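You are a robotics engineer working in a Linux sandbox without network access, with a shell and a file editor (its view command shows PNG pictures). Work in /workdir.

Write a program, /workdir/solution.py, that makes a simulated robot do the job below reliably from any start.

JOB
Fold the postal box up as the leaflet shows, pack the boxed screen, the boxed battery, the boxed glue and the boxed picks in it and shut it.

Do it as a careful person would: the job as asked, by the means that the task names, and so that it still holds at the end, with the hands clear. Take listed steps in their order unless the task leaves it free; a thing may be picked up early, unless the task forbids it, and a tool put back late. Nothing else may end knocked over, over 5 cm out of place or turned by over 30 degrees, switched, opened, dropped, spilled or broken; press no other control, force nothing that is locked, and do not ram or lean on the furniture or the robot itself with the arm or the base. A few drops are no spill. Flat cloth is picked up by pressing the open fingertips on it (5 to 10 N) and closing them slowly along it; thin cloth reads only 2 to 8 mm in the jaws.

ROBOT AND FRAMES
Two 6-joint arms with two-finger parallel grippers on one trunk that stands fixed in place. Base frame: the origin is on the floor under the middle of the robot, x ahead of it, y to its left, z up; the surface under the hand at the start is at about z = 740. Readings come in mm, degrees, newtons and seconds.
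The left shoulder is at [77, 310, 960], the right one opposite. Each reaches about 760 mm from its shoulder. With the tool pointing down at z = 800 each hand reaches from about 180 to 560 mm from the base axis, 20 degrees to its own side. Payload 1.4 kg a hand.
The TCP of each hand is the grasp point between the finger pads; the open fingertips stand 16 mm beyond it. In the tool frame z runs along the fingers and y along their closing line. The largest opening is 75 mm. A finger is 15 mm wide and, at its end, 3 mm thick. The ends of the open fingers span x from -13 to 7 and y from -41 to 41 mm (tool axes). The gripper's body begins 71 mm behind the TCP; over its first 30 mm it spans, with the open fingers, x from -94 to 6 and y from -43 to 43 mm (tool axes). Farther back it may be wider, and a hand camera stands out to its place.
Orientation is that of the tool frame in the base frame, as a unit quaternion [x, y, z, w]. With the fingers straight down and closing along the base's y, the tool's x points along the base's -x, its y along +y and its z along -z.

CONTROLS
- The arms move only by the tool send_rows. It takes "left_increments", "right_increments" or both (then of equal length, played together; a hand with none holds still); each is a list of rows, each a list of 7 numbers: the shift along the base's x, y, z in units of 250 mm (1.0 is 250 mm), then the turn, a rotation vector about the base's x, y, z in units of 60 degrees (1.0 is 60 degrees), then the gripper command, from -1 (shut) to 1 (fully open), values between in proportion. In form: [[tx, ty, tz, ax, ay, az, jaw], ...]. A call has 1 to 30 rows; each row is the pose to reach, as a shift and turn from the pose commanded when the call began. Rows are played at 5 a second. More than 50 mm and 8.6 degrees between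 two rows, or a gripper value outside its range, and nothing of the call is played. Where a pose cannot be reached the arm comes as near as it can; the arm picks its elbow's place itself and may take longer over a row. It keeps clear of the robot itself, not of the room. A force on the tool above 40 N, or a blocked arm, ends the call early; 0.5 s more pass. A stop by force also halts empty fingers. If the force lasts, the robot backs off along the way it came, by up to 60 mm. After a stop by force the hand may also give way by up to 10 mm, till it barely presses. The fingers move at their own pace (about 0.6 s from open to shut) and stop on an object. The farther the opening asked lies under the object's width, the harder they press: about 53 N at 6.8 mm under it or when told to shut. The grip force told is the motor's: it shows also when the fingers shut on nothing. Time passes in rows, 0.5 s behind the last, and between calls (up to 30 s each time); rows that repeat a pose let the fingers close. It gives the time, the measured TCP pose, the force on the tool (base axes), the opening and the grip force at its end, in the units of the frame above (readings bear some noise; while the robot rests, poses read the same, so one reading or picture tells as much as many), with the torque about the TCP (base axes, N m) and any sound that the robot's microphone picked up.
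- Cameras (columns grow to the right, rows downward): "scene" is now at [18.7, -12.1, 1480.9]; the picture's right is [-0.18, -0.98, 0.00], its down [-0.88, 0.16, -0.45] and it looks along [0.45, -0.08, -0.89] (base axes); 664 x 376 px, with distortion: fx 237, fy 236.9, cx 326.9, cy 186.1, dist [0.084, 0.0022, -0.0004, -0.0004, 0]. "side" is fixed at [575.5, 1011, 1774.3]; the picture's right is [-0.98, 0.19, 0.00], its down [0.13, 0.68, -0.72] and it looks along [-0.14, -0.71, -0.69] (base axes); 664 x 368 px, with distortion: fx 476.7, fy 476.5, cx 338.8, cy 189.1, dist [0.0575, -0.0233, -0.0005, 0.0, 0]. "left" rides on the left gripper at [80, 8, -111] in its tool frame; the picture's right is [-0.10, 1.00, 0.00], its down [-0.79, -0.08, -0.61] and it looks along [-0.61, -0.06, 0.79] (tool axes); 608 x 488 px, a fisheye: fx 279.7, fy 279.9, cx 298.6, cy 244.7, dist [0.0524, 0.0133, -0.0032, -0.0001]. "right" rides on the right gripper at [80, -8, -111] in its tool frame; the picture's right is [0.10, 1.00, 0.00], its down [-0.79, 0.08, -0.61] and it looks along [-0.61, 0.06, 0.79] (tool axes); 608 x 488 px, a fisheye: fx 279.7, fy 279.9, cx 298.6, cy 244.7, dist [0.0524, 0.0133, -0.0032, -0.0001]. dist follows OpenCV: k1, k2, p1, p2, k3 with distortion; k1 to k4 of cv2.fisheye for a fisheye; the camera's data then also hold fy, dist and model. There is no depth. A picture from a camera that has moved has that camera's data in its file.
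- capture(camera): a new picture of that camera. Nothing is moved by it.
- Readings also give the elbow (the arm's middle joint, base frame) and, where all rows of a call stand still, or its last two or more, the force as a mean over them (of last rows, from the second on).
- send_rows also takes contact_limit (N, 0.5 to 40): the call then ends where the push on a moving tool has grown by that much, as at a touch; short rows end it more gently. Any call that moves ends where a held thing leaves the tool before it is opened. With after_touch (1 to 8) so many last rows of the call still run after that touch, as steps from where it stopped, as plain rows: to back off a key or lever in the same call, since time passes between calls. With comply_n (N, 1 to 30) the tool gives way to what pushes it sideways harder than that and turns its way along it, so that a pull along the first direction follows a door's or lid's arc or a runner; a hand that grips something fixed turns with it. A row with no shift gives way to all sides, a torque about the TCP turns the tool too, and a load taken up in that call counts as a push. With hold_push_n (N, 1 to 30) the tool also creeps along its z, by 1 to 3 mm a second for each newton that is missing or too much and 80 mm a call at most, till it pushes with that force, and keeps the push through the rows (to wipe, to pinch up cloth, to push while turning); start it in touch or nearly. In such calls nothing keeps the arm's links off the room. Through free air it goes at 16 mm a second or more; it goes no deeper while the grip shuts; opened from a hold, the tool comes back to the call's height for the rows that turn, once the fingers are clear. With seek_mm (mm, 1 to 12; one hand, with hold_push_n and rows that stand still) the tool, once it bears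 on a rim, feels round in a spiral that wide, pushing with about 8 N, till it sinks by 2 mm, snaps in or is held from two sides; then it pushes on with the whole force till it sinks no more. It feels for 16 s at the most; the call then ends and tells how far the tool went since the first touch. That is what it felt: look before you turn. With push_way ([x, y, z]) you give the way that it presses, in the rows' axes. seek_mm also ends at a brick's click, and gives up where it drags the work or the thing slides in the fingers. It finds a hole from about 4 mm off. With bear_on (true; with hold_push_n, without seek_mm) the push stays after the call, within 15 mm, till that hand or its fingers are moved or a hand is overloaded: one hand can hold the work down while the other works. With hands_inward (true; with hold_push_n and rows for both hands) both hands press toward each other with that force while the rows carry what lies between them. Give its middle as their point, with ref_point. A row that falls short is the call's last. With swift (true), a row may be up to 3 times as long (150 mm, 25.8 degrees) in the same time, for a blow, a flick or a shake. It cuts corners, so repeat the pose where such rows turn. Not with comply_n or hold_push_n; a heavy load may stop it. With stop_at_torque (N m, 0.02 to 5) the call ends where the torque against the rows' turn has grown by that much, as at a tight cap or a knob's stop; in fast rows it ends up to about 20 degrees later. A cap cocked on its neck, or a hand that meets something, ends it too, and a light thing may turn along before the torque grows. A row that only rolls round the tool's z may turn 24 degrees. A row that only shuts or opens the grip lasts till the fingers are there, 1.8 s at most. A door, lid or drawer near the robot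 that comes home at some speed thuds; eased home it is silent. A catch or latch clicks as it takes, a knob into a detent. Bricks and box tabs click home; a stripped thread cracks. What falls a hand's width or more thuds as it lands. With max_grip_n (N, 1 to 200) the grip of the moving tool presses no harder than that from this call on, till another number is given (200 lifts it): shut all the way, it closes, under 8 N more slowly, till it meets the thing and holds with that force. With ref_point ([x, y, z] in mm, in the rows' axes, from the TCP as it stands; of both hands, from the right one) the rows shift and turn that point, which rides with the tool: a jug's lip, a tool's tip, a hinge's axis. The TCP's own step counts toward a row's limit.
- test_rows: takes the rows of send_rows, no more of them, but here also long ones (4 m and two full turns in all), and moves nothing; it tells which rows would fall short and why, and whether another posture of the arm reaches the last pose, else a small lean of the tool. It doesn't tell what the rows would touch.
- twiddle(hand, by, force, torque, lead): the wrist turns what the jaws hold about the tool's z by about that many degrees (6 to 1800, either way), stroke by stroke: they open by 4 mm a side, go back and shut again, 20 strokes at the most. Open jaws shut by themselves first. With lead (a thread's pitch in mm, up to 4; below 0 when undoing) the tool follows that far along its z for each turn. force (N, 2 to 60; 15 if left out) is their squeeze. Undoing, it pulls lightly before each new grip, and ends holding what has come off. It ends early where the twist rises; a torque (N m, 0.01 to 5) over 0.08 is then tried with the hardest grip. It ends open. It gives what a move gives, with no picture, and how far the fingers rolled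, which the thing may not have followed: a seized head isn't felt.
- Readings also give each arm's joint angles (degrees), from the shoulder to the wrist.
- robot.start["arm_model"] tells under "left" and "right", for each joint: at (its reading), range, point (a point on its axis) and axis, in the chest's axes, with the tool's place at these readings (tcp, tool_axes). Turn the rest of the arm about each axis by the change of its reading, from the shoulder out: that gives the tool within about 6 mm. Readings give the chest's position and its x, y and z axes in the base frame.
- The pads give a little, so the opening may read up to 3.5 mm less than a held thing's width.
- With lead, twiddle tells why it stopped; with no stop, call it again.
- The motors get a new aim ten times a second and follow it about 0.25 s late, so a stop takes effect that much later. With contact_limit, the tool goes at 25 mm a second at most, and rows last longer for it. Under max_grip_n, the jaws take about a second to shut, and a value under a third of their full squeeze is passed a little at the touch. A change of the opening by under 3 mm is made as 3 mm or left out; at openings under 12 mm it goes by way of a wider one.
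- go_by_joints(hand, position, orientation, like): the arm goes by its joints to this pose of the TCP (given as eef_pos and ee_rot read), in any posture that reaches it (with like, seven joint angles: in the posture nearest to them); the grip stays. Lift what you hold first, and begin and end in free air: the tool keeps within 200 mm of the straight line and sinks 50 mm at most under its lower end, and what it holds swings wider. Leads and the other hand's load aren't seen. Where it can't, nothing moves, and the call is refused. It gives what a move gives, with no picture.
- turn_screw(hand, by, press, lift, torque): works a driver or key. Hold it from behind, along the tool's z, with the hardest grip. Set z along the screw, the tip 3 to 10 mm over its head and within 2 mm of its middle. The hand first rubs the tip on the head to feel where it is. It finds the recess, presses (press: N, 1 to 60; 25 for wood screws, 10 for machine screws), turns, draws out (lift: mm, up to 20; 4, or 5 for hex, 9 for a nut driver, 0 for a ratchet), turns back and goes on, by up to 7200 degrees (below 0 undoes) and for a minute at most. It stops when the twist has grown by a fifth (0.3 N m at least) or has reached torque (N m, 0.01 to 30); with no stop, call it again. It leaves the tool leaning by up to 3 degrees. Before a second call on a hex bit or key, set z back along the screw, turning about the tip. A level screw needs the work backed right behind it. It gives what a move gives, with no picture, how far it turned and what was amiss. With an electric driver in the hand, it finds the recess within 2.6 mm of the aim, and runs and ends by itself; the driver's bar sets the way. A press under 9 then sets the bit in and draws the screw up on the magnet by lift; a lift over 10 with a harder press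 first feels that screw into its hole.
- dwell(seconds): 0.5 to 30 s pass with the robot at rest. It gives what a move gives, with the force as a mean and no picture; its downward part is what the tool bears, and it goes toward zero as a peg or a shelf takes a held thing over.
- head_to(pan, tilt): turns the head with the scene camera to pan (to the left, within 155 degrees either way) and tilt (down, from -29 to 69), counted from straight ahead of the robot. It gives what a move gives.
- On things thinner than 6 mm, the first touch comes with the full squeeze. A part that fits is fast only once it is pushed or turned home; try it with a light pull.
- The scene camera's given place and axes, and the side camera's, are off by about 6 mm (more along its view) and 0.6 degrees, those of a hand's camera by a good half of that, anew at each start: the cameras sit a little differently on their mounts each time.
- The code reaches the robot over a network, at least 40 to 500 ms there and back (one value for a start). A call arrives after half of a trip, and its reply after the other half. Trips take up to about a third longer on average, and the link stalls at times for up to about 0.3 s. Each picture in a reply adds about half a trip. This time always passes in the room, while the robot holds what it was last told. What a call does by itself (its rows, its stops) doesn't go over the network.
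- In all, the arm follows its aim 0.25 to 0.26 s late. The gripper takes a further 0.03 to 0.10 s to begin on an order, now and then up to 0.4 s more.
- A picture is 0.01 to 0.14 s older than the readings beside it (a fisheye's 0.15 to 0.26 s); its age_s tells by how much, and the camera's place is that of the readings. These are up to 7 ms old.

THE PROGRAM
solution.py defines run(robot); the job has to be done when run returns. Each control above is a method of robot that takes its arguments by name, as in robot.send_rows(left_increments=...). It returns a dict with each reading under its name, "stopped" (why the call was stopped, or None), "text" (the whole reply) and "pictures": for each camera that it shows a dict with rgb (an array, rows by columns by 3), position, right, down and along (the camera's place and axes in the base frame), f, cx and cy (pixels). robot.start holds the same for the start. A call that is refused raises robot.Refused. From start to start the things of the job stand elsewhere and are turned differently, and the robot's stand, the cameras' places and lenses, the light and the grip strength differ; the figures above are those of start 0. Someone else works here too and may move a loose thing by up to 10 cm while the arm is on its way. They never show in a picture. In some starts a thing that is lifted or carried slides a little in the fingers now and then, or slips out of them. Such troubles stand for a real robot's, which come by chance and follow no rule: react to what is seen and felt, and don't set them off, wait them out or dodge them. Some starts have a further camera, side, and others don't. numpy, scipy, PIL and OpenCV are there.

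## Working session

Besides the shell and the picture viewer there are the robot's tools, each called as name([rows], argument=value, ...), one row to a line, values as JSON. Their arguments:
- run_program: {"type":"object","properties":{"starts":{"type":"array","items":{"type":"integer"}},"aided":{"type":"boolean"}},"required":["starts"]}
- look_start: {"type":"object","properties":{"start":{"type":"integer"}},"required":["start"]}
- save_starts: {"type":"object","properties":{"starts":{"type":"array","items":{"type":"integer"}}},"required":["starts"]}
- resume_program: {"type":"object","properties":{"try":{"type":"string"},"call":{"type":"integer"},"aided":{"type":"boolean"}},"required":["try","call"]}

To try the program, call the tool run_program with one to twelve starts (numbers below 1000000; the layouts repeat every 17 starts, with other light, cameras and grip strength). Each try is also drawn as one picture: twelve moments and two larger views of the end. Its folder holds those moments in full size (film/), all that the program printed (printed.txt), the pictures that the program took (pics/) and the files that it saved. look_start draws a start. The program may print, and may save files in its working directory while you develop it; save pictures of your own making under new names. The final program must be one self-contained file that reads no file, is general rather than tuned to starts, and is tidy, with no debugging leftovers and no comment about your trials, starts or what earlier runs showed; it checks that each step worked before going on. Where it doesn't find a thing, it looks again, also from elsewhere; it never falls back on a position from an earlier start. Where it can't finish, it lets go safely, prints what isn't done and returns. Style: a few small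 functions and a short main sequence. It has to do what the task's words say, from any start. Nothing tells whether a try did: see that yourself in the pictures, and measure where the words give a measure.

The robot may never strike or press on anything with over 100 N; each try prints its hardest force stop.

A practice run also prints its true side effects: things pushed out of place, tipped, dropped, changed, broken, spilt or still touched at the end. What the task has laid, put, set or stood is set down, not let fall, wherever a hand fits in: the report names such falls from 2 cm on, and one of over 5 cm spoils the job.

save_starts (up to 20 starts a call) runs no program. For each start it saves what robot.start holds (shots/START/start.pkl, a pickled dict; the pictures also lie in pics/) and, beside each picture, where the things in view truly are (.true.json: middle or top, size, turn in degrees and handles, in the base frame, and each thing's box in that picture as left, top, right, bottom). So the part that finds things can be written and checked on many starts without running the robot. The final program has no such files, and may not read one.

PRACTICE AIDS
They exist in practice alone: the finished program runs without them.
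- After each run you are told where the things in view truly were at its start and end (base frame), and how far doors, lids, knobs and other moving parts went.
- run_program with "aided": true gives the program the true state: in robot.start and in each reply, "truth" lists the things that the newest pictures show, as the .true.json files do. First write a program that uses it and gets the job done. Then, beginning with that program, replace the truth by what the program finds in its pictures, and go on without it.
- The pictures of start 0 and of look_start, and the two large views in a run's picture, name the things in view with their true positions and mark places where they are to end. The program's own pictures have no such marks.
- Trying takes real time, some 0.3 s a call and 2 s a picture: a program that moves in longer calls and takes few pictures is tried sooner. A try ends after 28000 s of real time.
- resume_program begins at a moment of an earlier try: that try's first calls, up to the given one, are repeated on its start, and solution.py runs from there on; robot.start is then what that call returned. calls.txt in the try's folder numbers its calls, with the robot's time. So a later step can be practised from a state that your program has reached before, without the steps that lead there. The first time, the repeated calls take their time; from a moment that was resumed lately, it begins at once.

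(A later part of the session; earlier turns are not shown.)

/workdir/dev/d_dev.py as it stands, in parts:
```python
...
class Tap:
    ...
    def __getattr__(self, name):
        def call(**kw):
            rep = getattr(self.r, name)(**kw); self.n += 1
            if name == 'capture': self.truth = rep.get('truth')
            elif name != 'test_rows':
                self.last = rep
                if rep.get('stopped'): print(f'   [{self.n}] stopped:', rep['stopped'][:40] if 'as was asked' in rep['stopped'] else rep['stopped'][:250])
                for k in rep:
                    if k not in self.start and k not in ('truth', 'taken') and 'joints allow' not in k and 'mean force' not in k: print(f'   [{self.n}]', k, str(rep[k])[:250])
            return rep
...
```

```bash
cd /workdir/dev && sed -i "s/if k not in self.start and k not in ('truth', 'taken')/if k not in self.start and not k.startswith('stop') and k not in ('truth', 'taken')/" d_dev.py; sed -i "s/grep -v 'the force on the tool changed by'/grep -v 'the force on the tool changed by\\\\|stops so far\\\\|\\\\] stopped in'/" lg; for s in 27 28 21 23 24 25 26 29 33; do echo "-- $s"; W=200 ./lg 069_start$s | sed -n '/== 16/,$p' | head -$((s==27||s==28||s==21?24:9)) | tail -n +2; done
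```

```text
-- 27
hidden? [np.float64(0.6), np.float64(1.0), np.float64(0.9), np.float64(0.6)]
[458] look l [391.7  19.6] -1.4 q0.89 | 395,20,741 179 t0 | back 41 lid 0/7
  . [462] wall up: tip [-21.7  81.9  44.2] F [-0.6  2.3 -0.4] w 0.0
  . [463] lid over: tip [-21.5  65.2  53.5] F [-0.7  3.5  1.5] w 74.9
[465] look l [395.1  18.5] -1.8 q0.70 | 395,22,741 179 t0 | lid 55/56
  . [467] tucked: tip [-21.9 -67.6  60.3] F [ -0.5 -17.5  11.5] w 39.0
hidden? [np.float64(0.8), np.float64(1.1), np.float64(1.0), np.float64(0.5)]
[475] look l [397.7  14.1] -0.8 q0.71 | 394,12,741 179 t0 | back 32 lid 55/49 flap 55/17
  . [480] wall up: tip [-22.3  82.4  44.3] F [0.1 6.3 0.6] w 0.0
  . [481] lid over: tip [-20.5  62.8  54. ] F [-0.  -0.4  0.7] w 74.9
[483] look l [389.7   9.4] -1.0 q0.73 | 394,13,741 179 t0 | lid 62/68 flap 55/17
  . [485] tucked: tip [-21.1 -72.2  42. ] F [-0.7 -5.1  1.8] w 32.2
hidden? [np.float64(18.4), inf, inf, inf]
[493] look l [396.3  16.1] 0.3 q0.53 | 396,11,741 179 t0 | back 87 lid 96/61 flap 85/18
[496] look S [459.6  36.9] -16.6 q0.25 | 396,11,741 179 t0 | flap 85/18
[498] look l [396.9  16.1] 0.0 q0.66 | 396,11,741 179 t0 | back 88 lid 98/61 flap 85/18
   [499] TIGHT hands 449 platform 213 joints 2
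DONE 1331.2
-- 28
hidden? [np.float64(0.4), np.float64(2.7), np.float64(0.8), np.float64(0.5)]
[472] look r [388.4 -30.7] 0.7 q0.86 | 389,-30,741 1 t0 | back 35 lid 5/6
  . [476] wall up: tip [-22.   83.1  42.2] F [-0.9  7.5  1.5] w 0.0
  . [477] lid over: tip [-21.5  64.7  52.2] F [-1.1  3.8  2.1] w 73.0
[479] look r [388.5 -48.4] 1.3 q0.50 | 388,-35,741 1 t0 | lid 54/58
  . [481] tucked: tip [-22.1 -67.8  62.7] F [  1.3 -18.6  14.7] w 34.0
hidden? [np.float64(0.6), np.float64(1.0), np.float64(0.9), np.float64(0.6)]
[489] look r [388.5 -27.6] 0.2 q0.81 | 388,-28,741 1 t0 | back 48 lid 45/51 flap 55/19
  . [494] wall up: tip [-22.1  83.6  44.2] F [-0.8  5.6  1.4] w 0.1
  . [495] lid over: tip [-20.8  63.   54.2] F [-0.4  0.2  2. ] w 75.0
[497] look r [385.8 -22.3] 0.1 q0.73 | 388,-28,741 1 t0 | lid 61/68 flap 55/19
  . [499] tucked: tip [-21.2 -73.1  40.8] F [-0.1 -4.6  2.1] w 34.8
hidden? [np.float64(0.7), np.float64(1.6), np.float64(0.9), np.float64(0.5)]
[507] look r [389.3 -27.9] -0.4 q0.91 | 389,-26,741 0 t0 | back 44 lid 61/53 flap 52/22
  . [512] wall up: tip [-22.7  84.9  41.7] F [-1.   7.7  0.2] w 0.0
  . [513] lid over: tip [-19.4  62.8  54. ] F [-0.2 -0.4  1.2] w 74.8
[515] look r [385.9 -28. ] -0.2 q0.64 | 388,-29,741 0 t0 | lid 60/68 flap 52/22
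  . [517] tucked: tip [-21.2 -72.5  40.9] F [ 1.8 -6.   3.5] w 36.5
hidden? [np.float64(0.6), np.float64(0.8), np.float64(0.9), np.float64(0.6)]
[525] look r [389.4 -33.9] -0.5 q0.94 | 388,-31,741 0 t0 | back 44 lid 61/53 flap 49/19
  . [530] wall up: tip [-22.6  85.2  42.1] F [ 1.2 10.6  2.7] w 0.0
  . [531] lid over: tip [-20.2  62.3  53.7] F [-0.7  0.7  2. ] w 74.6
[533] look r [385.8 -33.4] -0.8 q0.62 | 388,-35,741 0 t0 | back 91/84 lid 60/68 flap 49/19
-- 21
hidden? [np.float64(0.6), np.float64(2.7), np.float64(0.8), np.float64(0.3)]
[428] look r [394.3 -21.5] 1.8 q0.91 | 388,-26,741 1 t0 | back 32 lid 8/5
  . [432] wall up: tip [-22.5  81.5  43.5] F [ 0.6  5.8 -0.1] w 0.0
  . [433] lid over: tip [-25.2  65.5  54.8] F [-1.6  6.4  6.2] w 73.0
[435] look r [394.3 -21.5] 1.8 q0.00 | 387,-43,741 4 t0 | lid 44/41
  . [437] tucked: tip [-18.7 -65.5  49.9] F [-1.3 -2.1  6. ] w 31.2
   [439] stopped: stopped in row 6 (left hand): the force on the tool passed its limit at 42 N (the readings are from after the stop); the commanded pose is now the measured one
HALT stopped in row 6 (left hand): the force on the tool passed its limit at 42 N (the readings are from after the stop); the commanded pose is now the measured one ['shut:1247', 'tuck_flap:1242', 'go
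   [445] TIGHT hands 570 platform 127 joints 2
   [447] TIGHT hands 677 platform 171 joints 2
[448] look S [644.9 155.8] 41.5 q0.17 | 398,-120,741 10 t0 | 
hidden? [np.float64(0.7), np.float64(2.1), np.float64(4.2), np.float64(0.6)]
[452] look r [395.  -20.9] 2.9 q0.19 | 398,-120,741 10 t0 | back 48/46 lid 55/21
   [454] TIGHT hands 405 platform 175 joints 2
[455] look S [645.2 155.3] 41.5 q0.17 | 398,-120,741 10 t0 | 
[457] look r [393.4 -20.3] 2.5 q0.18 | 398,-120,741 10 t0 | back 48/46 lid 55/21
   [459] TIGHT hands 407 platform 175 joints 2
[460] look S [644.8 155.2] 41.5 q0.17 | 398,-120,741 10 t0 | 
[462] look r [398.1 -21. ] 2.2 q0.22 | 398,-120,741 10 t0 | back 47/46 lid 56/21
   [464] TIGHT hands 424 platform 175 joints 2
[465] look S [645.3 155.2] 41.6 q0.17 | 398,-120,741 10 t0 | 
HALT the postal box cannot be made out ['is_shut:1499', 'lid_slope:1171', 'look:969']
   [467] TIGHT hands 677 platform 176 joints 2
-- 23
hidden? [np.float64(0.7), np.float64(0.9), np.float64(0.9), np.float64(0.8)]
[429] look r [398.7 -25.3] 0.3 q0.86 | 408,-31,741 0 t0 | back 36 lid 4/4
  . [433] wall up: tip [-22.5  80.6  43.6] F [-0.2  5.7 -0.7] w 0.0
  . [434] lid over: tip [-22.8  63.6  52.7] F [-0.5  2.4  2.1] w 74.5
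[436] look r [393.6 -32.4] 1.0 q0.49 | 408,-34,741 0 t0 | lid 57/56
  . [438] tucked: tip [-20.4 -74.6  37.3] F [ 1.6 -4.8 -0.3] w 32.5
hidden? [np.float64(7.4), inf, inf, inf]
[446] look r [401.5 -25.3] 0.0 q0.97 | 408,-32,741 -1 t0 | back 88 lid 96/95 flap 85/85
-- 24
hidden? [np.float64(0.7), np.float64(3.5), np.float64(0.7), np.float64(0.4)]
[481] look r [396.5 -36.2] 0.8 q0.88 | 392,-37,741 1 t0 | back 35 lid 9/7
  . [485] wall up: tip [-22.4  81.5  43.5] F [-0.5  4.5 -0.9] w 0.0
  . [486] lid over: tip [-21.9  63.3  54.3] F [-0.3  2.3  2.4] w 73.1
[488] look r [397.4 -39.8] 0.6 q0.65 | 392,-42,741 1 t0 | lid 56/54
  . [490] tucked: tip [-21.5 -75.2  35.4] F [ 0.  -6.3 -0.4] w 33.3
hidden? [np.float64(7.6), inf, inf, inf]
[498] look r [397.9 -44.5] 0.2 q0.99 | 392,-46,741 0 t0 | back 88 lid 96/95 flap 85/85
-- 25
hidden? [np.float64(0.5), np.float64(0.7), np.float64(0.8), np.float64(0.4)]
[470] look l [389.6  31.9] -0.8 q0.91 | 399,33,741 179 t0 | back 41/37 lid 0/5
  . [474] wall up: tip [-20.6  82.6  43.4] F [ 0.1  2.6 -2. ] w 0.3
  . [475] lid over: tip [-21.3  65.1  53.7] F [-0.7  2.1  2. ] w 75.1
[477] look l [390.7  32.5] -0.3 q0.83 | 399,35,741 179 t0 | lid 55/56
  . [479] tucked: tip [-20.7 -74.3  37.5] F [-1.1 -5.5 -0.9] w 32.6
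hidden? [np.float64(7.3), inf, inf, inf]
[487] look l [393.1  31.2] -0.2 q0.82 | 398,32,741 180 t0 | back 87 lid 94/95 flap 85/85
-- 26
hidden? [np.float64(0.6), np.float64(1.6), np.float64(1.1), np.float64(0.5)]
[442] look r [394.6 -28. ] -0.8 q0.88 | 393,-24,741 0 t0 | back 35 lid 7/4
  . [446] wall up: tip [-21.4  82.2  43.4] F [ 1.1  5.6 -0.2] w 0.0
  . [447] lid over: tip [-20.7  64.2  53.6] F [-2.1  2.   3.3] w 73.0
[449] look r [395.5 -26.4] -0.0 q0.63 | 393,-27,741 0 t0 | lid 51/55
  . [451] tucked: tip [-20.8 -75.1  36. ] F [ 0.9 -6.   0.3] w 31.9
hidden? [np.float64(7.3), inf, inf, inf]
[459] look r [397.9 -29.6] -0.5 q1.02 | 394,-28,741 0 t0 | back 88 lid 97/95 flap 85/85
-- 29
hidden? [np.float64(0.5), np.float64(3.2), np.float64(0.9), np.float64(0.5)]
[486] look r [389.8 -31.5] -0.3 q0.85 | 385,-29,741 0 t0 | back 33 lid 7/4
  . [490] wall up: tip [-20.8  83.   41.7] F [-0.1  8.   0.5] w 0.0
  . [491] lid over: tip [-21.1  63.9  53.4] F [-0.2  3.1  3.2] w 75.1
[493] look r [385.  -44.2] -0.3 q0.47 | 385,-33,741 0 t0 | lid 58/57
  . [495] tucked: tip [-19.8 -75.3  35.4] F [ 1. -5. -1.] w 31.8
hidden? [np.float64(7.5), inf, inf, inf]
[503] look r [392.8 -32.9] -0.4 q0.95 | 385,-32,741 0 t0 | back 88 lid 99/95 flap 85/85
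-- 33
hidden? [np.float64(0.8), np.float64(1.7), np.float64(0.9), np.float64(0.5)]
[494] look r [396.2 -22.8] 0.3 q0.87 | 391,-21,741 1 t0 | back 40 lid 0/4
  . [498] wall up: tip [-21.7  80.4  44.9] F [0.  4.5 0.3] w 0.0
  . [499] lid over: tip [-20.4  63.7  53.9] F [-1.3  1.8  2.2] w 74.9
[501] look r [398.1 -27.5] 0.6 q0.62 | 391,-21,741 1 t0 | lid 53/56
  . [503] tucked: tip [-19.9 -74.3  36.3] F [ 1.6 -5.  -0.6] w 32.8
hidden? [np.float64(7.7), inf, inf, inf]
[511] look r [397.5 -29.3] -0.1 q0.99 | 392,-29,741 1 t0 | back 89 lid 93/95 flap 85/85
```

```bash
cd /workdir/dev && wc -l p_*.py d_dev.py && cat p_job.py
```

```text
  265 p_arm.py
  163 p_blank.py
  137 p_box.py
   70 p_item.py
  431 p_job.py
  102 p_kin.py
   53 p_main.py
  254 p_pack.py
   80 p_see.py
  160 d_dev.py
 1715 total


# ---------------------------------------------------------------- working on the box

Step = collections.namedtuple('Step', 'p R opening force at', defaults=(0.0, None, None))
SIDES = {'far ': 1, 'near ': -1}
LOCKED = dict(front=90, top=94, inner=85)
# a point of the crease, the panel's length, the hand's turn, the angle to bend it to, the one it keeps, the spot to hold
Fold = collections.namedtuple('Fold', 'at length R bend rest held')
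FOLDS = {'far side': Fold(vec(101.3, -40, 0), 48.7, tool(90, 28, 90), 164, 88, (-40, 68)),
         'near side': Fold(vec(-101.3, -40, 0), 48.7, tool(90, 10, 90), 161, 88, (10, 68)),
         'far wing': Fold(vec(97, 240, 0), 41, tool(-90, 20, -90), 162, 88, (-33, 144, 25)),
         'near wing': Fold(vec(-97, 240, 0), 41, tool(-90, 20, -90), 163, 88, (-33, 144, 25)),
         'flap': Fold(vec(0, 283, 0), 41, tool(0, 15, 0), 98, 50, (-33, 144, 25))}


def low_corner(R):
    """From the middle of the fingertips to their lowest corner."""
    return R[:, 0] * np.interp(R[2, 0], (-0.1, 0.1), (6, -5))


def way_at(slope):
    """The way along a panel that has risen from the lid's flat place by an angle."""
    return vec(0, cos(slope), sin(slope))


def astride(upper, lower, on_upper=(0, 0), on_lower=(0, 0), u=-20):
    """A step with the two fingertips at given v and z, and with the forces that they press with."""
    upper, lower, on_upper, on_lower = vec(u, *upper), vec(u, *lower), vec(0, *on_upper), vec(0, *on_lower)
    span, share = upper - lower, (np.linalg.norm(on_upper) + 0.01) / (np.linalg.norm([on_upper, on_lower], axis=1).sum() + 0.02)
    R = tool(0, angle(span[2], abs(span[1])), 90 * np.sign(span[1]))
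    return Step(lower + span / 2, R, np.linalg.norm(span), on_upper + on_lower, lower + share * span)


def at_rear(lean, press=0.0, push=0.0, off=0.0):
    """A step with one fingertip pressing on the lid and the other pushing on the back wall."""
    lower = vec(84 + off, 35)
    return astride(lower + 75 * vec(-cos(lean), sin(lean)), lower, (0, -press), (-push, 0))


class Job:
    """The two arms at the box: one works on the side of its front wall, the other on the side of its lid."""

    def __init__(self, rig, spot):
        self.rig, self.box = rig, Box(spot)
        self.front, self.back = rig.arms[::self.box.side]
        self.front.end, self.back.end = -1, 1
        self.home = vec(393, 28 * self.box.side, 90 * (1 + self.box.side))
        self.overbend = dict.fromkeys(FOLDS, 0.0)

    def way(self, arm, steps):
        """Steps in the box's frame as poses to ask for, with the give under each step's force made up for."""
        way = []
        for s in steps:
            p, R = self.box.pose(s.p, s.R)
            if s.force is not None:
                p, R = arm.pressing(p, R, self.box.axes @ s.force, None if s.at is None else self.box.at(s.at))
            way.append((p, R, s.opening))
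        return way

    def go(self, arm, *steps, **options):
        self.rig.follow({arm: self.way(arm, steps)}, **options)

    def together(self, *pairs, **options):
        """Both hands through pairs of steps, the front hand's first."""
        self.rig.follow({arm: self.way(arm, steps) for arm, steps in zip((self.front, self.back), zip(*pairs))}, **options)

    def tip(self, arm):
        return self.box.local(arm.pose[0])

    def travel(self, arm, to, height=110, **options):
        self.rig.travel(arm, self.way(arm, [to])[0], height, **options)

    @property
    def headroom(self):
        return max(110, self.box.on('flap', (0, 324, 0))[2] + 30)

    def other(self, arm):
        return self.back if arm is self.front else self.front

    def clear(self, arm):
        """Take a hand out of the other's way."""
        height, (_, v, z) = self.headroom if arm is self.back else 110, self.tip(arm)
        if v * arm.end < 270 or z < height:
            self.travel(arm, Step(vec(0, 280 * arm.end, max(height + 8, 150)), tool(0, 10)), height, exact=False)
        self.rig.anchor(arm)

    def park(self, arm):
        self.rig.travel(arm, parked(arm), self.headroom)
        self.rig.anchor(arm)

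    def back_off(self):
        """Let go of whatever the hands hold and draw them back along their fingers."""
        for arm in self.rig.arms:
            with contextlib.suppress(Halt):
                p, R = arm.pose
                self.rig.move({arm: [(p, R, min(arm.width + 15, 75))] * 4 + [(p - 45 * R[:, 2], R)]}, step=10)
        for arm in self.rig.arms:
            with contextlib.suppress(Halt):
                self.rig.anchor(arm)
                self.park(arm)

    def hold(self, arm, u, v, lean=35, force=25, z=CARD):
        """Press the box onto the table, leaning away from the other hand; return the step without the force."""
        p, R = vec(u, v, z), tool(0, lean, -90 * arm.end)
        self.clear(self.other(arm))
        self.travel(arm, Step(p + 20 * Z, R))
        self.go(arm, Step(p, R), Step(p, R, 0, force * (0.2 * Y * (z > CARD) - Z)), step=8, rest=1)
        return Step(p, R)

    @contextlib.contextmanager
    def holding(self, arm, *where, **how):
        held = self.hold(arm, *where, **how)
        yield
        self.clear(self.other(arm))
        self.go(arm, held, held._replace(p=held.p + 20 * Z), step=8)

    def adopt(self, box):
        self.box = self.box.changed((box.origin - self.box.origin) * [1, 1, 0], Z * (box.turn - self.box.turn), box.angles)

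    def see(self, arm, *choices):
        """Take the box's place and shape from a hand's picture; return the picture if the box was made out."""
        view = self.rig.look(arm)
        box, share = perceive(view, self.box, choices)
        report(self, view, box, share, choices)
        if share > 0.55:
            self.adopt(box)
            return view

    def find(self):
        """Look for the box with the head."""
        for arm in self.rig.arms:
            self.park(arm)
        view = self.rig.look()
        box, share = register(view, search(view, self.box, range(-40, 41, 4))[1], (), (5, 3, 2))
        report(self, view, box, share, ())
        if share > 0.4:
            self.adopt(box)

    def hover(self, arm, v, across=False):
        self.clear(self.other(arm))
        where = Step(vec(0, v - 20 * arm.end, 175), tool(-90 * arm.end)) if across else Step(vec(-15, v, 175), tool(0))
        self.travel(arm, where, exact=False, rest=2)

    def look(self, arm, v, *choices, across=False):
        """Look at the box from above v, and for it elsewhere if it is not there; return its creases' angles."""
        for shift in (0, 0, 25):
            self.hover(arm, v + shift * arm.end, across)
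            if self.see(arm, *choices):
                return self.box.angles
            self.find()
        raise Halt('the postal box cannot be made out')

    def pinch_up(self, arm, pivot, out, reach, R, rolls=(19, 33)):
        """Raise a flat panel: one finger stands at pivot, the other grips the panel's edge, and the hand rolls."""
        def step(roll, span, opening, force=None):
            T = rot(np.cross(out, Z) * roll)
            return Step(pivot + T @ (out * span / 2 - low_corner(R)), T @ R, opening, force, pivot + out * span * 0.35 * (roll < 0))

        span, flat = reach + 5, -3
        landed = step(flat, span, span)
        self.travel(arm, landed._replace(p=landed.p + 35 * Z))
        for roll, grip in zip(rolls, (14, 10)):
            self.go(arm, landed, step(flat, span, span, -22 * Z), step=8)
            note(self, arm, f'landed')
            self.go(arm, step(flat, span, 0, -22 * Z), rest=5, max_grip_n=grip)
            note(self, arm, f'closed')
            width = arm.width
            pivot = pivot + out * ((self.tip(arm) - step(flat, width, 0).p) @ out)
            self.go(arm, *[step(a, width, width - 8, -24 * Z) for a in (0, roll / 2, roll)], step=8)
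            note(self, arm, f'roll {roll} w {width:.1f}')
            span, flat = width + 6, -1
            self.go(arm, *[step(a, span, span, -12 * Z) for a in (roll, roll, roll / 2, 0)], step=8)
            landed = step(flat, span, span)
        self.go(arm, landed, landed._replace(p=landed.p + 35 * Z), step=8)

    def push_over(self, arm, name, at, length, R, last):
        """Fold a panel past upright with the inner face of one open finger; at is a point of its crease."""
        out = PANELS[name][1]
        R = rot(np.cross(out, Z) * -8) @ R

        def step(a, pushing=True, off=0):
            along, up = out * cos(a) + Z * sin(a), Z * cos(a) - out * sin(a)
            p = at + (Z - up) * CARD / 2 + out * off + (along * (length - 11) if a > 90 else along * length - Z * 11)
            p[2] = max(p[2], 1.5)
            force = up * np.interp(a, (60, 100), (4.2, 5.3)) - along * np.interp(a, (45, 70), (5, 0))
            force *= (a - first) / (last - first) if first > 60 else 1
            force = force - Z * np.interp(a, (135, 144, 160) if 'side' in name else (165, 172, 185), (0, 8, 18))
            middle = p - low_corner(R) - R[:, 1] * np.sign(R[:, 1] @ out) * 37.5
            return Step(middle, R, 75, force if pushing else None, p)

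        first = self.box.angles[name]
        self.travel(arm, step(first, False, 8), 70)
        self.go(arm, step(first, False), *map(step, np.r_[np.arange(first, last, 4), last]), step=8, rest=2)
        note(self, arm, 'pushed')
        back = [step(a, False) for a in np.linspace(last, last / 2 - 10, 6)]
        self.go(arm, *back, back[-1]._replace(p=back[-1].p + 50 * Z), step=12)

    def is_folded(self, name):
        """Whether a side wall, a wing or the flap has been folded far enough."""
        fold, choices = FOLDS[name], shapes({name: range(0, 101, 2)})
        if 'side' in name:
            ears = tuple(ear for ear in PANELS if PANELS[ear][0] == name)
            choices = shapes({name: range(0, 41, 2), ears: [0]}) + shapes({name: range(60, 101, 2), ears: range(-48, 1, 8)})
        arm, v = (self.front, -60) if 'side' in name else (self.back, 240)
        return self.look(arm, v, choices, across=name != 'flap')[name] > fold.rest - 5

    def fold(self, name):
        """Lift a panel's edge off the table and bend it over so far that it springs back to its place."""
        fold, out = FOLDS[name], PANELS[name][1]
        arm = self.front if 'side' in name else self.back
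        if self.box.angles[name] < 35:
            self.pinch_up(arm, fold.at - 12.5 * out + CARD * Z, out, fold.length + 12.5, fold.R)
            self.box.angles[name] = 14
            self.is_folded(name)
        else:
            self.overbend[name] += min(fold.rest - self.box.angles[name], 8)
        with self.holding(self.other(arm), *fold.held):
            self.push_over(arm, name, fold.at, fold.length, fold.R, min(fold.bend + self.overbend[name], 172))
        self.box.angles.update({ear: -40 for ear in PANELS if PANELS[ear][0] == name}, **{name: fold.rest})

    def turn_ear(self, arm, side, ear):
        """Take an ear by its faces from above and turn it inward, well past its place; return whether it was in the jaws."""
        name, wall, s = side + ear, side + 'side', SIDES[side]

        def step(a, opening, turned=None, upright=89):
            p = self.box.changed(angles={name: a, wall: upright}).on(name, (s * 125, arm.end * (PANELS[name][2] + 46), 1.5))
            return Step(p, tool(arm.end * s * ((a if turned is None else turned) - 90)), opening)

        def around(turned):
            outer = step(first - 12 - (turned - first) / 3, 60, turned, self.box.angles[wall])
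            return outer._replace(p=outer.p - 30 * vec(s * cos(turned), arm.end * sin(turned), 0))

        first = max(self.box.angles[name], -42)
        reached = lambda to: arm.margin(*self.box.pose(to.p, to.R)) > 2
        turned = next((a for a in np.arange(max(first, -15), 90) if reached(around(a))), 0)
        start = next((a for a in np.arange(turned, 90) if reached(step(a - 5, 0, a))), 0)
        self.travel(arm, around(turned), 80)
        self.go(arm, step(start - 5, 14, start), step=6)
        self.go(arm, step(start - 5, 0, start), rest=2, max_grip_n=15)
        note(self, arm, 'gripped')
        held = arm.width > 0.8
        for part in ((start, 90), (90, 163)):
            self.go(arm, *[step(a, 0) for a in np.linspace(*part, 8)], step=10, rest=2)
            note(self, arm, f'turned {part[1]}')
        back = step(88, 24)
        self.go(arm, *[step(a, 0) for a in np.linspace(163, 95, 6)], back, back, back._replace(p=back.p + 50 * Z))
        return held

    def ears_are_in(self, ear):
        arm = self.front if 'front' in ear else self.back
        angles = self.look(arm, 60 * arm.end, *(shapes({side + ear: range(-60, 111, 2)}) for side in SIDES), across=True)
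        return all(angles[side + ear] > 75 for side in SIDES)

    def turn_ears(self, ear):
        arm = self.front if 'front' in ear else self.back
        with self.holding(self.other(arm), -15, -70 * arm.end):
            for side in SIDES:
                if self.box.angles[side + ear] <= 75:
                    self.box.angles[side + ear] = 85 if self.turn_ear(arm, side, ear) else -40

    def roll_front(self, u=-15):
        """Raise the front wall and fold its top and the inner wall over with one finger while the other backs it."""
        arm = self.front

        def step(front, over, under, force, squeeze=0):
            top = np.interp(over, (15, 60, 100, 130), (5, 35, 68, 84))
            reach = np.interp(over, (130, 150), (15, 24))
            p = self.box.changed(angles=dict(front=front, top=top, inner=over - top)).on('inner', (u, -136 - reach, -under))
            lean = np.interp(over, (100, 130, 165), (45, 30, 0))
            R, opening = tool(0, lean, 90), 45 if over < 70 else (p[1] + 82.8) / cos(lean) + np.interp(over, (70, 130, 150), (14, 3, 0))
            return Step(p - R[:, 1] * opening / 2, R, opening - squeeze, force)

        first = self.box.angles['front']
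        start = step(first, 5, 14, None)
        self.travel(arm, start._replace(p=start.p - 40 * Y), 70)
        raising = [step(a, 16, np.interp(a, (45, 70), (6, 2)), 4 * vec(0, sin(a + 16), cos(a + 16))) for a in np.linspace(first, 90, 8)]
        self.go(arm, start, *raising, step=10, rest=2)
        note(self, arm, 'raised')
        for total in ((25, 35, 45, 55, 60, 70, 80), (90, 100, 110, 120), (125, 130, 135, 140, 150)):
            down = [step(90, a, np.interp(a, (40, 90), (2, 0)),
                         vec(0, np.interp(a, (25, 50, 80, 130, 150), (7, 5, 1, 2, 3)), -np.interp(a, (25, 60, 100, 130, 150), (5, 10, 14, 12, 5)))) for a in total]
            self.go(arm, *down, step=6, rest=2, max_grip_n=20)
            note(self, arm, f'down {total[-1]}')
        self.go(arm, Step(vec(u, -68.5, 10), tool(0), 29, vec(0, 3, -4)), step=4)
        clicks = self.rig.clicks
        for grip, push in ((30, 14), (42, 20), (50, 26)):
            self.go(arm, Step(vec(u, -76, 12), tool(0), 0, vec(0, 3, 3)), step=3, rest=6, max_grip_n=grip)
            note(self, arm, f'squeezed {grip}')
            self.go(arm, *[Step(vec(u, -77, 10), tool(0), 0, vec(0, pull, -push)) for pull in (3, -6, 10, 0)], step=4, max_grip_n=push)
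            note(self, arm, 'pushed')
            if self.rig.clicks >= clicks + 2:
                break
        free = Step(vec(u, -77, 12), tool(0), 30)
        self.go(arm, free._replace(opening=0), free, free, free._replace(p=vec(u, -77, 70)), step=10)
        note(self, arm, 'opened')
        ridge = Step(vec(u, -75.5, 51), tool(0))
        self.go(arm, ridge._replace(p=ridge.p + 15 * Z), rest=4, max_grip_n=40)
        self.go(arm, ridge, ridge._replace(force=-25 * Z), step=5, rest=2)
        note(self, arm, 'ridge')
        self.go(arm, ridge, ridge._replace(p=ridge.p + 15 * Z), step=5)
        note(self, arm, 'off')

    def scoop(self, arm, panel, edge, crease, bends, last, u=-20):
        """Slide one open finger under a raised edge and lift it until the wall at the floor stands at an angle."""
        R, inward = tool(0, 50, -90 * arm.end), -arm.end * Y
        up, opening = R[:, 1] * np.sign(R[2, 1]), 75 if panel == 'lid' else 60

        def step(a, gap=0.0, bends=bends):
            bent = self.box.changed(angles={crease: a, **bends})
            slope = a + sum(bends.values())
            p = bent.on(panel, (u, edge - 12 * arm.end, -np.interp(slope, (10, 40), (6, 0)) - gap))
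            arc = unit(p - vec(u, 81.3 * arm.end, 0))
            force = np.cross(arc, X) * arm.end * -0.27 / np.linalg.norm(p[1:] - [81.3 * arm.end, 0]) * 1000
            force = force - arc * np.interp(slope, (30, 60), (1.5, 0))
            return Step(vec(p[0], p[1], max(p[2], 1.2)) + up * opening / 2, R, opening, None if gap else force)

        first = self.box.angles[crease]
        under = step(first, 14, {name: self.box.angles[name] for name in bends})
        start = under._replace(p=under.p - (48 if panel == 'lid' else 26) * inward)
        self.travel(arm, start._replace(p=start.p + 15 * Z), 130)
        self.go(arm, start, under._replace(force=1.5 * inward - Z), step=5, rest=1)
        note(self, arm, 'under')
        for part in ((first - 5, 25), (25, 50), (50, last)):
            self.go(arm, *map(step, np.linspace(*part, 8)), step=10, rest=2)
            note(self, arm, f'lifted {part[1]}')
        back = [step(a, 3) for a in np.linspace(last, 35, 6)]
        self.go(arm, *back, back[-1]._replace(p=back[-1].p - 50 * inward), step=15)

    def front_is_up(self):
        bends = ('top', 'inner')
        choices = shapes({'front': [0, *range(30, 71, 2)], bends: range(0, 17, 4)})
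        return self.look(self.front, -60, choices)['front'] > 29

    def raise_front(self):
        self.pinch_up(self.front, vec(0, -121, CARD), -Y, 61.5, tool(0, 20, 0), (30, 36))
        self.box.angles.update(top=4, inner=6)
        self.look(self.front, -60, shapes({('top', 'inner'): range(0, 17)}))
        with self.holding(self.back, -25, 28):
            self.scoop(self.front, 'inner', -182.5, 'front', dict(top=14, inner=6), 88)
        self.box.angles.update(front=49, top=6, inner=6)

    def front_is_locked(self):
        choices = shapes({'front': range(36, 91, 3), ('top', 'inner'): range(0, 71, 7)}) + [LOCKED]
        angles = self.look(self.front, -60, choices)
        return angles['front'] > 82 and angles['top'] + angles['inner'] > 165

    def lock_front(self):
        with self.holding(self.back, -25, 28):
            self.roll_front()
        self.box.angles.update({side + part: 90 for side in SIDES for part in ('side', 'front ear')}, **LOCKED)

    def lid_slope(self):
        angles = self.look(self.front, 0, shapes({'back': range(0, 49, 4), 'lid': range(0, 61, 5)}))
        return angles['back'] + angles['lid']

    def back_is_up(self):
        return self.lid_slope() > 30 and self.box.angles['back'] > 24

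    def push_back_wall(self):
        """Slide the shut fingers in under the raised lid, which rides up on them, and stand the back wall up."""
        R = tool(0, 50, -90)
        arc = [Step(vec(-20, 81.3, 1.5) + 40 * way_at(a) - 3 * way_at(a + 90), R, 0, 5 * way_at(a + 90)) for a in range(20, 91, 10)]
        way = [Step(vec(-20, 335, 20), R), Step(vec(-20, 135, 12), R, 0, 2 * way_at(130)), *arc]
        self.travel(self.back, way[0], self.headroom + 10)
        self.go(self.back, *way, step=12, rest=2)
        note(self, self.back, 'wall up')
        return way

    def raise_back(self):
        """Raise the back wall by the lid; by the wall itself where the lid's own crease has given way instead."""
        arm, raised = self.back, self.box.angles['back'] + self.box.angles['lid'] > 11
        if not raised and self.look(arm, 240, shapes({'flap': range(0, 61, 2)}))['flap'] < 15:
            self.pinch_up(arm, vec(0, 274, CARD), Y, 50, tool(0, 20, 0))
            self.box.angles['flap'] = 16
            self.look(arm, 240, shapes({'flap': range(0, 41, 2)}))
        with self.holding(self.front, -25, 10, 30, 20):
            flap = self.box.angles['flap']
            if raised:
                self.go(arm, *[step._replace(force=None) for step in self.push_back_wall()[::-1]], step=15)
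            elif flap < 35:
                self.scoop(arm, 'flap', 324, 'back', dict(lid=14, flap=max(flap, 10)), 91)
            else:
                self.scoop(arm, 'lid', 283, 'back', dict(lid=17), 91)
            self.box.angles.update(back=38, lid=max(self.box.angles['lid'], 5), flap=max(flap, 20))

    def lay_back(self):
        """Press the raised lid back onto the table, where its wings and flap can be folded."""
        def step(share, gap=0.0, force=0.0):
            bent = self.box.changed(angles={name: share * self.box.angles[name] for name in ('back', 'lid')})
            return Step(bent.on('lid', (-20, 180, CARD + gap)), tool(0, 10), 0, -force * bent.folding('lid')[0][:, 2])

        with self.holding(self.front, -25, 10, 30, 15):
            self.travel(self.back, step(1, 25), 210)
            self.go(self.back, *[step(share, 0, 2.5) for share in np.linspace(1, 0, 8)], step(0, 0, 12), step=10, rest=3)
            self.go(self.back, step(0), step(0.25), step(0.5, 20), step=10)
            self.box.angles.update(back=4, lid=2)

    def lower_lid(self):
        """Push the lid over till it is a third open, and stay on it with the other finger behind the back wall."""
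        held, away = self.hold(self.front, -15, -66, 50, 18, 48), vec(-20, -135, 80)
        self.push_back_wall()
        over = [astride((v, z), (v + 0.64 * span, z - 0.77 * span), push) for v, z, span, push in
                ((84, 64, 15, (-5, 0)), (72, 88, 45, (-4, -1)), (52, 94, 68, (-3, -2.5)))]
        self.go(self.back, *over, at_rear(45, 4.5, 2), at_rear(45, 4.5), step=6, rest=2)
        note(self, self.back, 'lid over')
        self.go(self.front, held, held._replace(p=held.p + vec(0, -15, 12)), held._replace(p=away), Step(away + 70 * Z, held.R, 50), step=12, rest=2)
        self.box.angles.update(back=90, lid=55)
        self.see(self.front, shapes({'lid': range(40, 71, 2)}))

    def tuck_flap(self):
        """One finger bends the flap in and draws it down behind the inner wall; the other keeps it at its distance."""
        v, z = self.box.on('flap', (0, 307, 0))[1:]
        self.go(self.front, *[astride((v + dv, z + dz), (v + dv - 22, z + dz - 60)) for dv, dz in ((-45, 25), (0, 15), (0, 0))], step=10, rest=2)
        self.together((astride((-69, 110), (-91, 50), (1.5, -1.5)), at_rear(44, 1.5, 1.5)),
                      (astride((-65, 100), (-88, 40), (2.5, -1)), at_rear(42, 1.5, 2.5)),
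                      (astride((-59.5, 95), (-82.8, 37), (3.5, -1), (3, 0)), at_rear(38, 1.5, 6)),
                      (astride((-60.5, 84), (-82.8, 34), (3.5, -1), (3, -1)), at_rear(33, 1.5, 6)),
                      (astride((-62.5, 70), (-82.8, 31), (3.5, -1), (3, -1)), at_rear(28, 2, 6)),
                      (astride((-65.5, 54), (-82.8, 28), (3.5, -2), (3, -1)), at_rear(22, 3, 6)), step=7, rest=2)
        note(self, self.front, 'tucked')
        free = astride((-85, 58), (-100, 32))
        self.together((free, at_rear(16, 6)), step=4, rest=2)
        top = at_rear(12, off=5)
        self.go(self.back, at_rear(10, 12, off=5), step=4, rest=4)
        self.together((free._replace(p=free.p - 20 * Y), top), (free._replace(p=free.p + vec(0, -50, 70)), top._replace(p=top.p + 70 * Z)), step=10)

    def shut(self):
        self.lower_lid()
        self.tuck_flap()
        self.box.angles.update(back=88, lid=94, flap=85)
```

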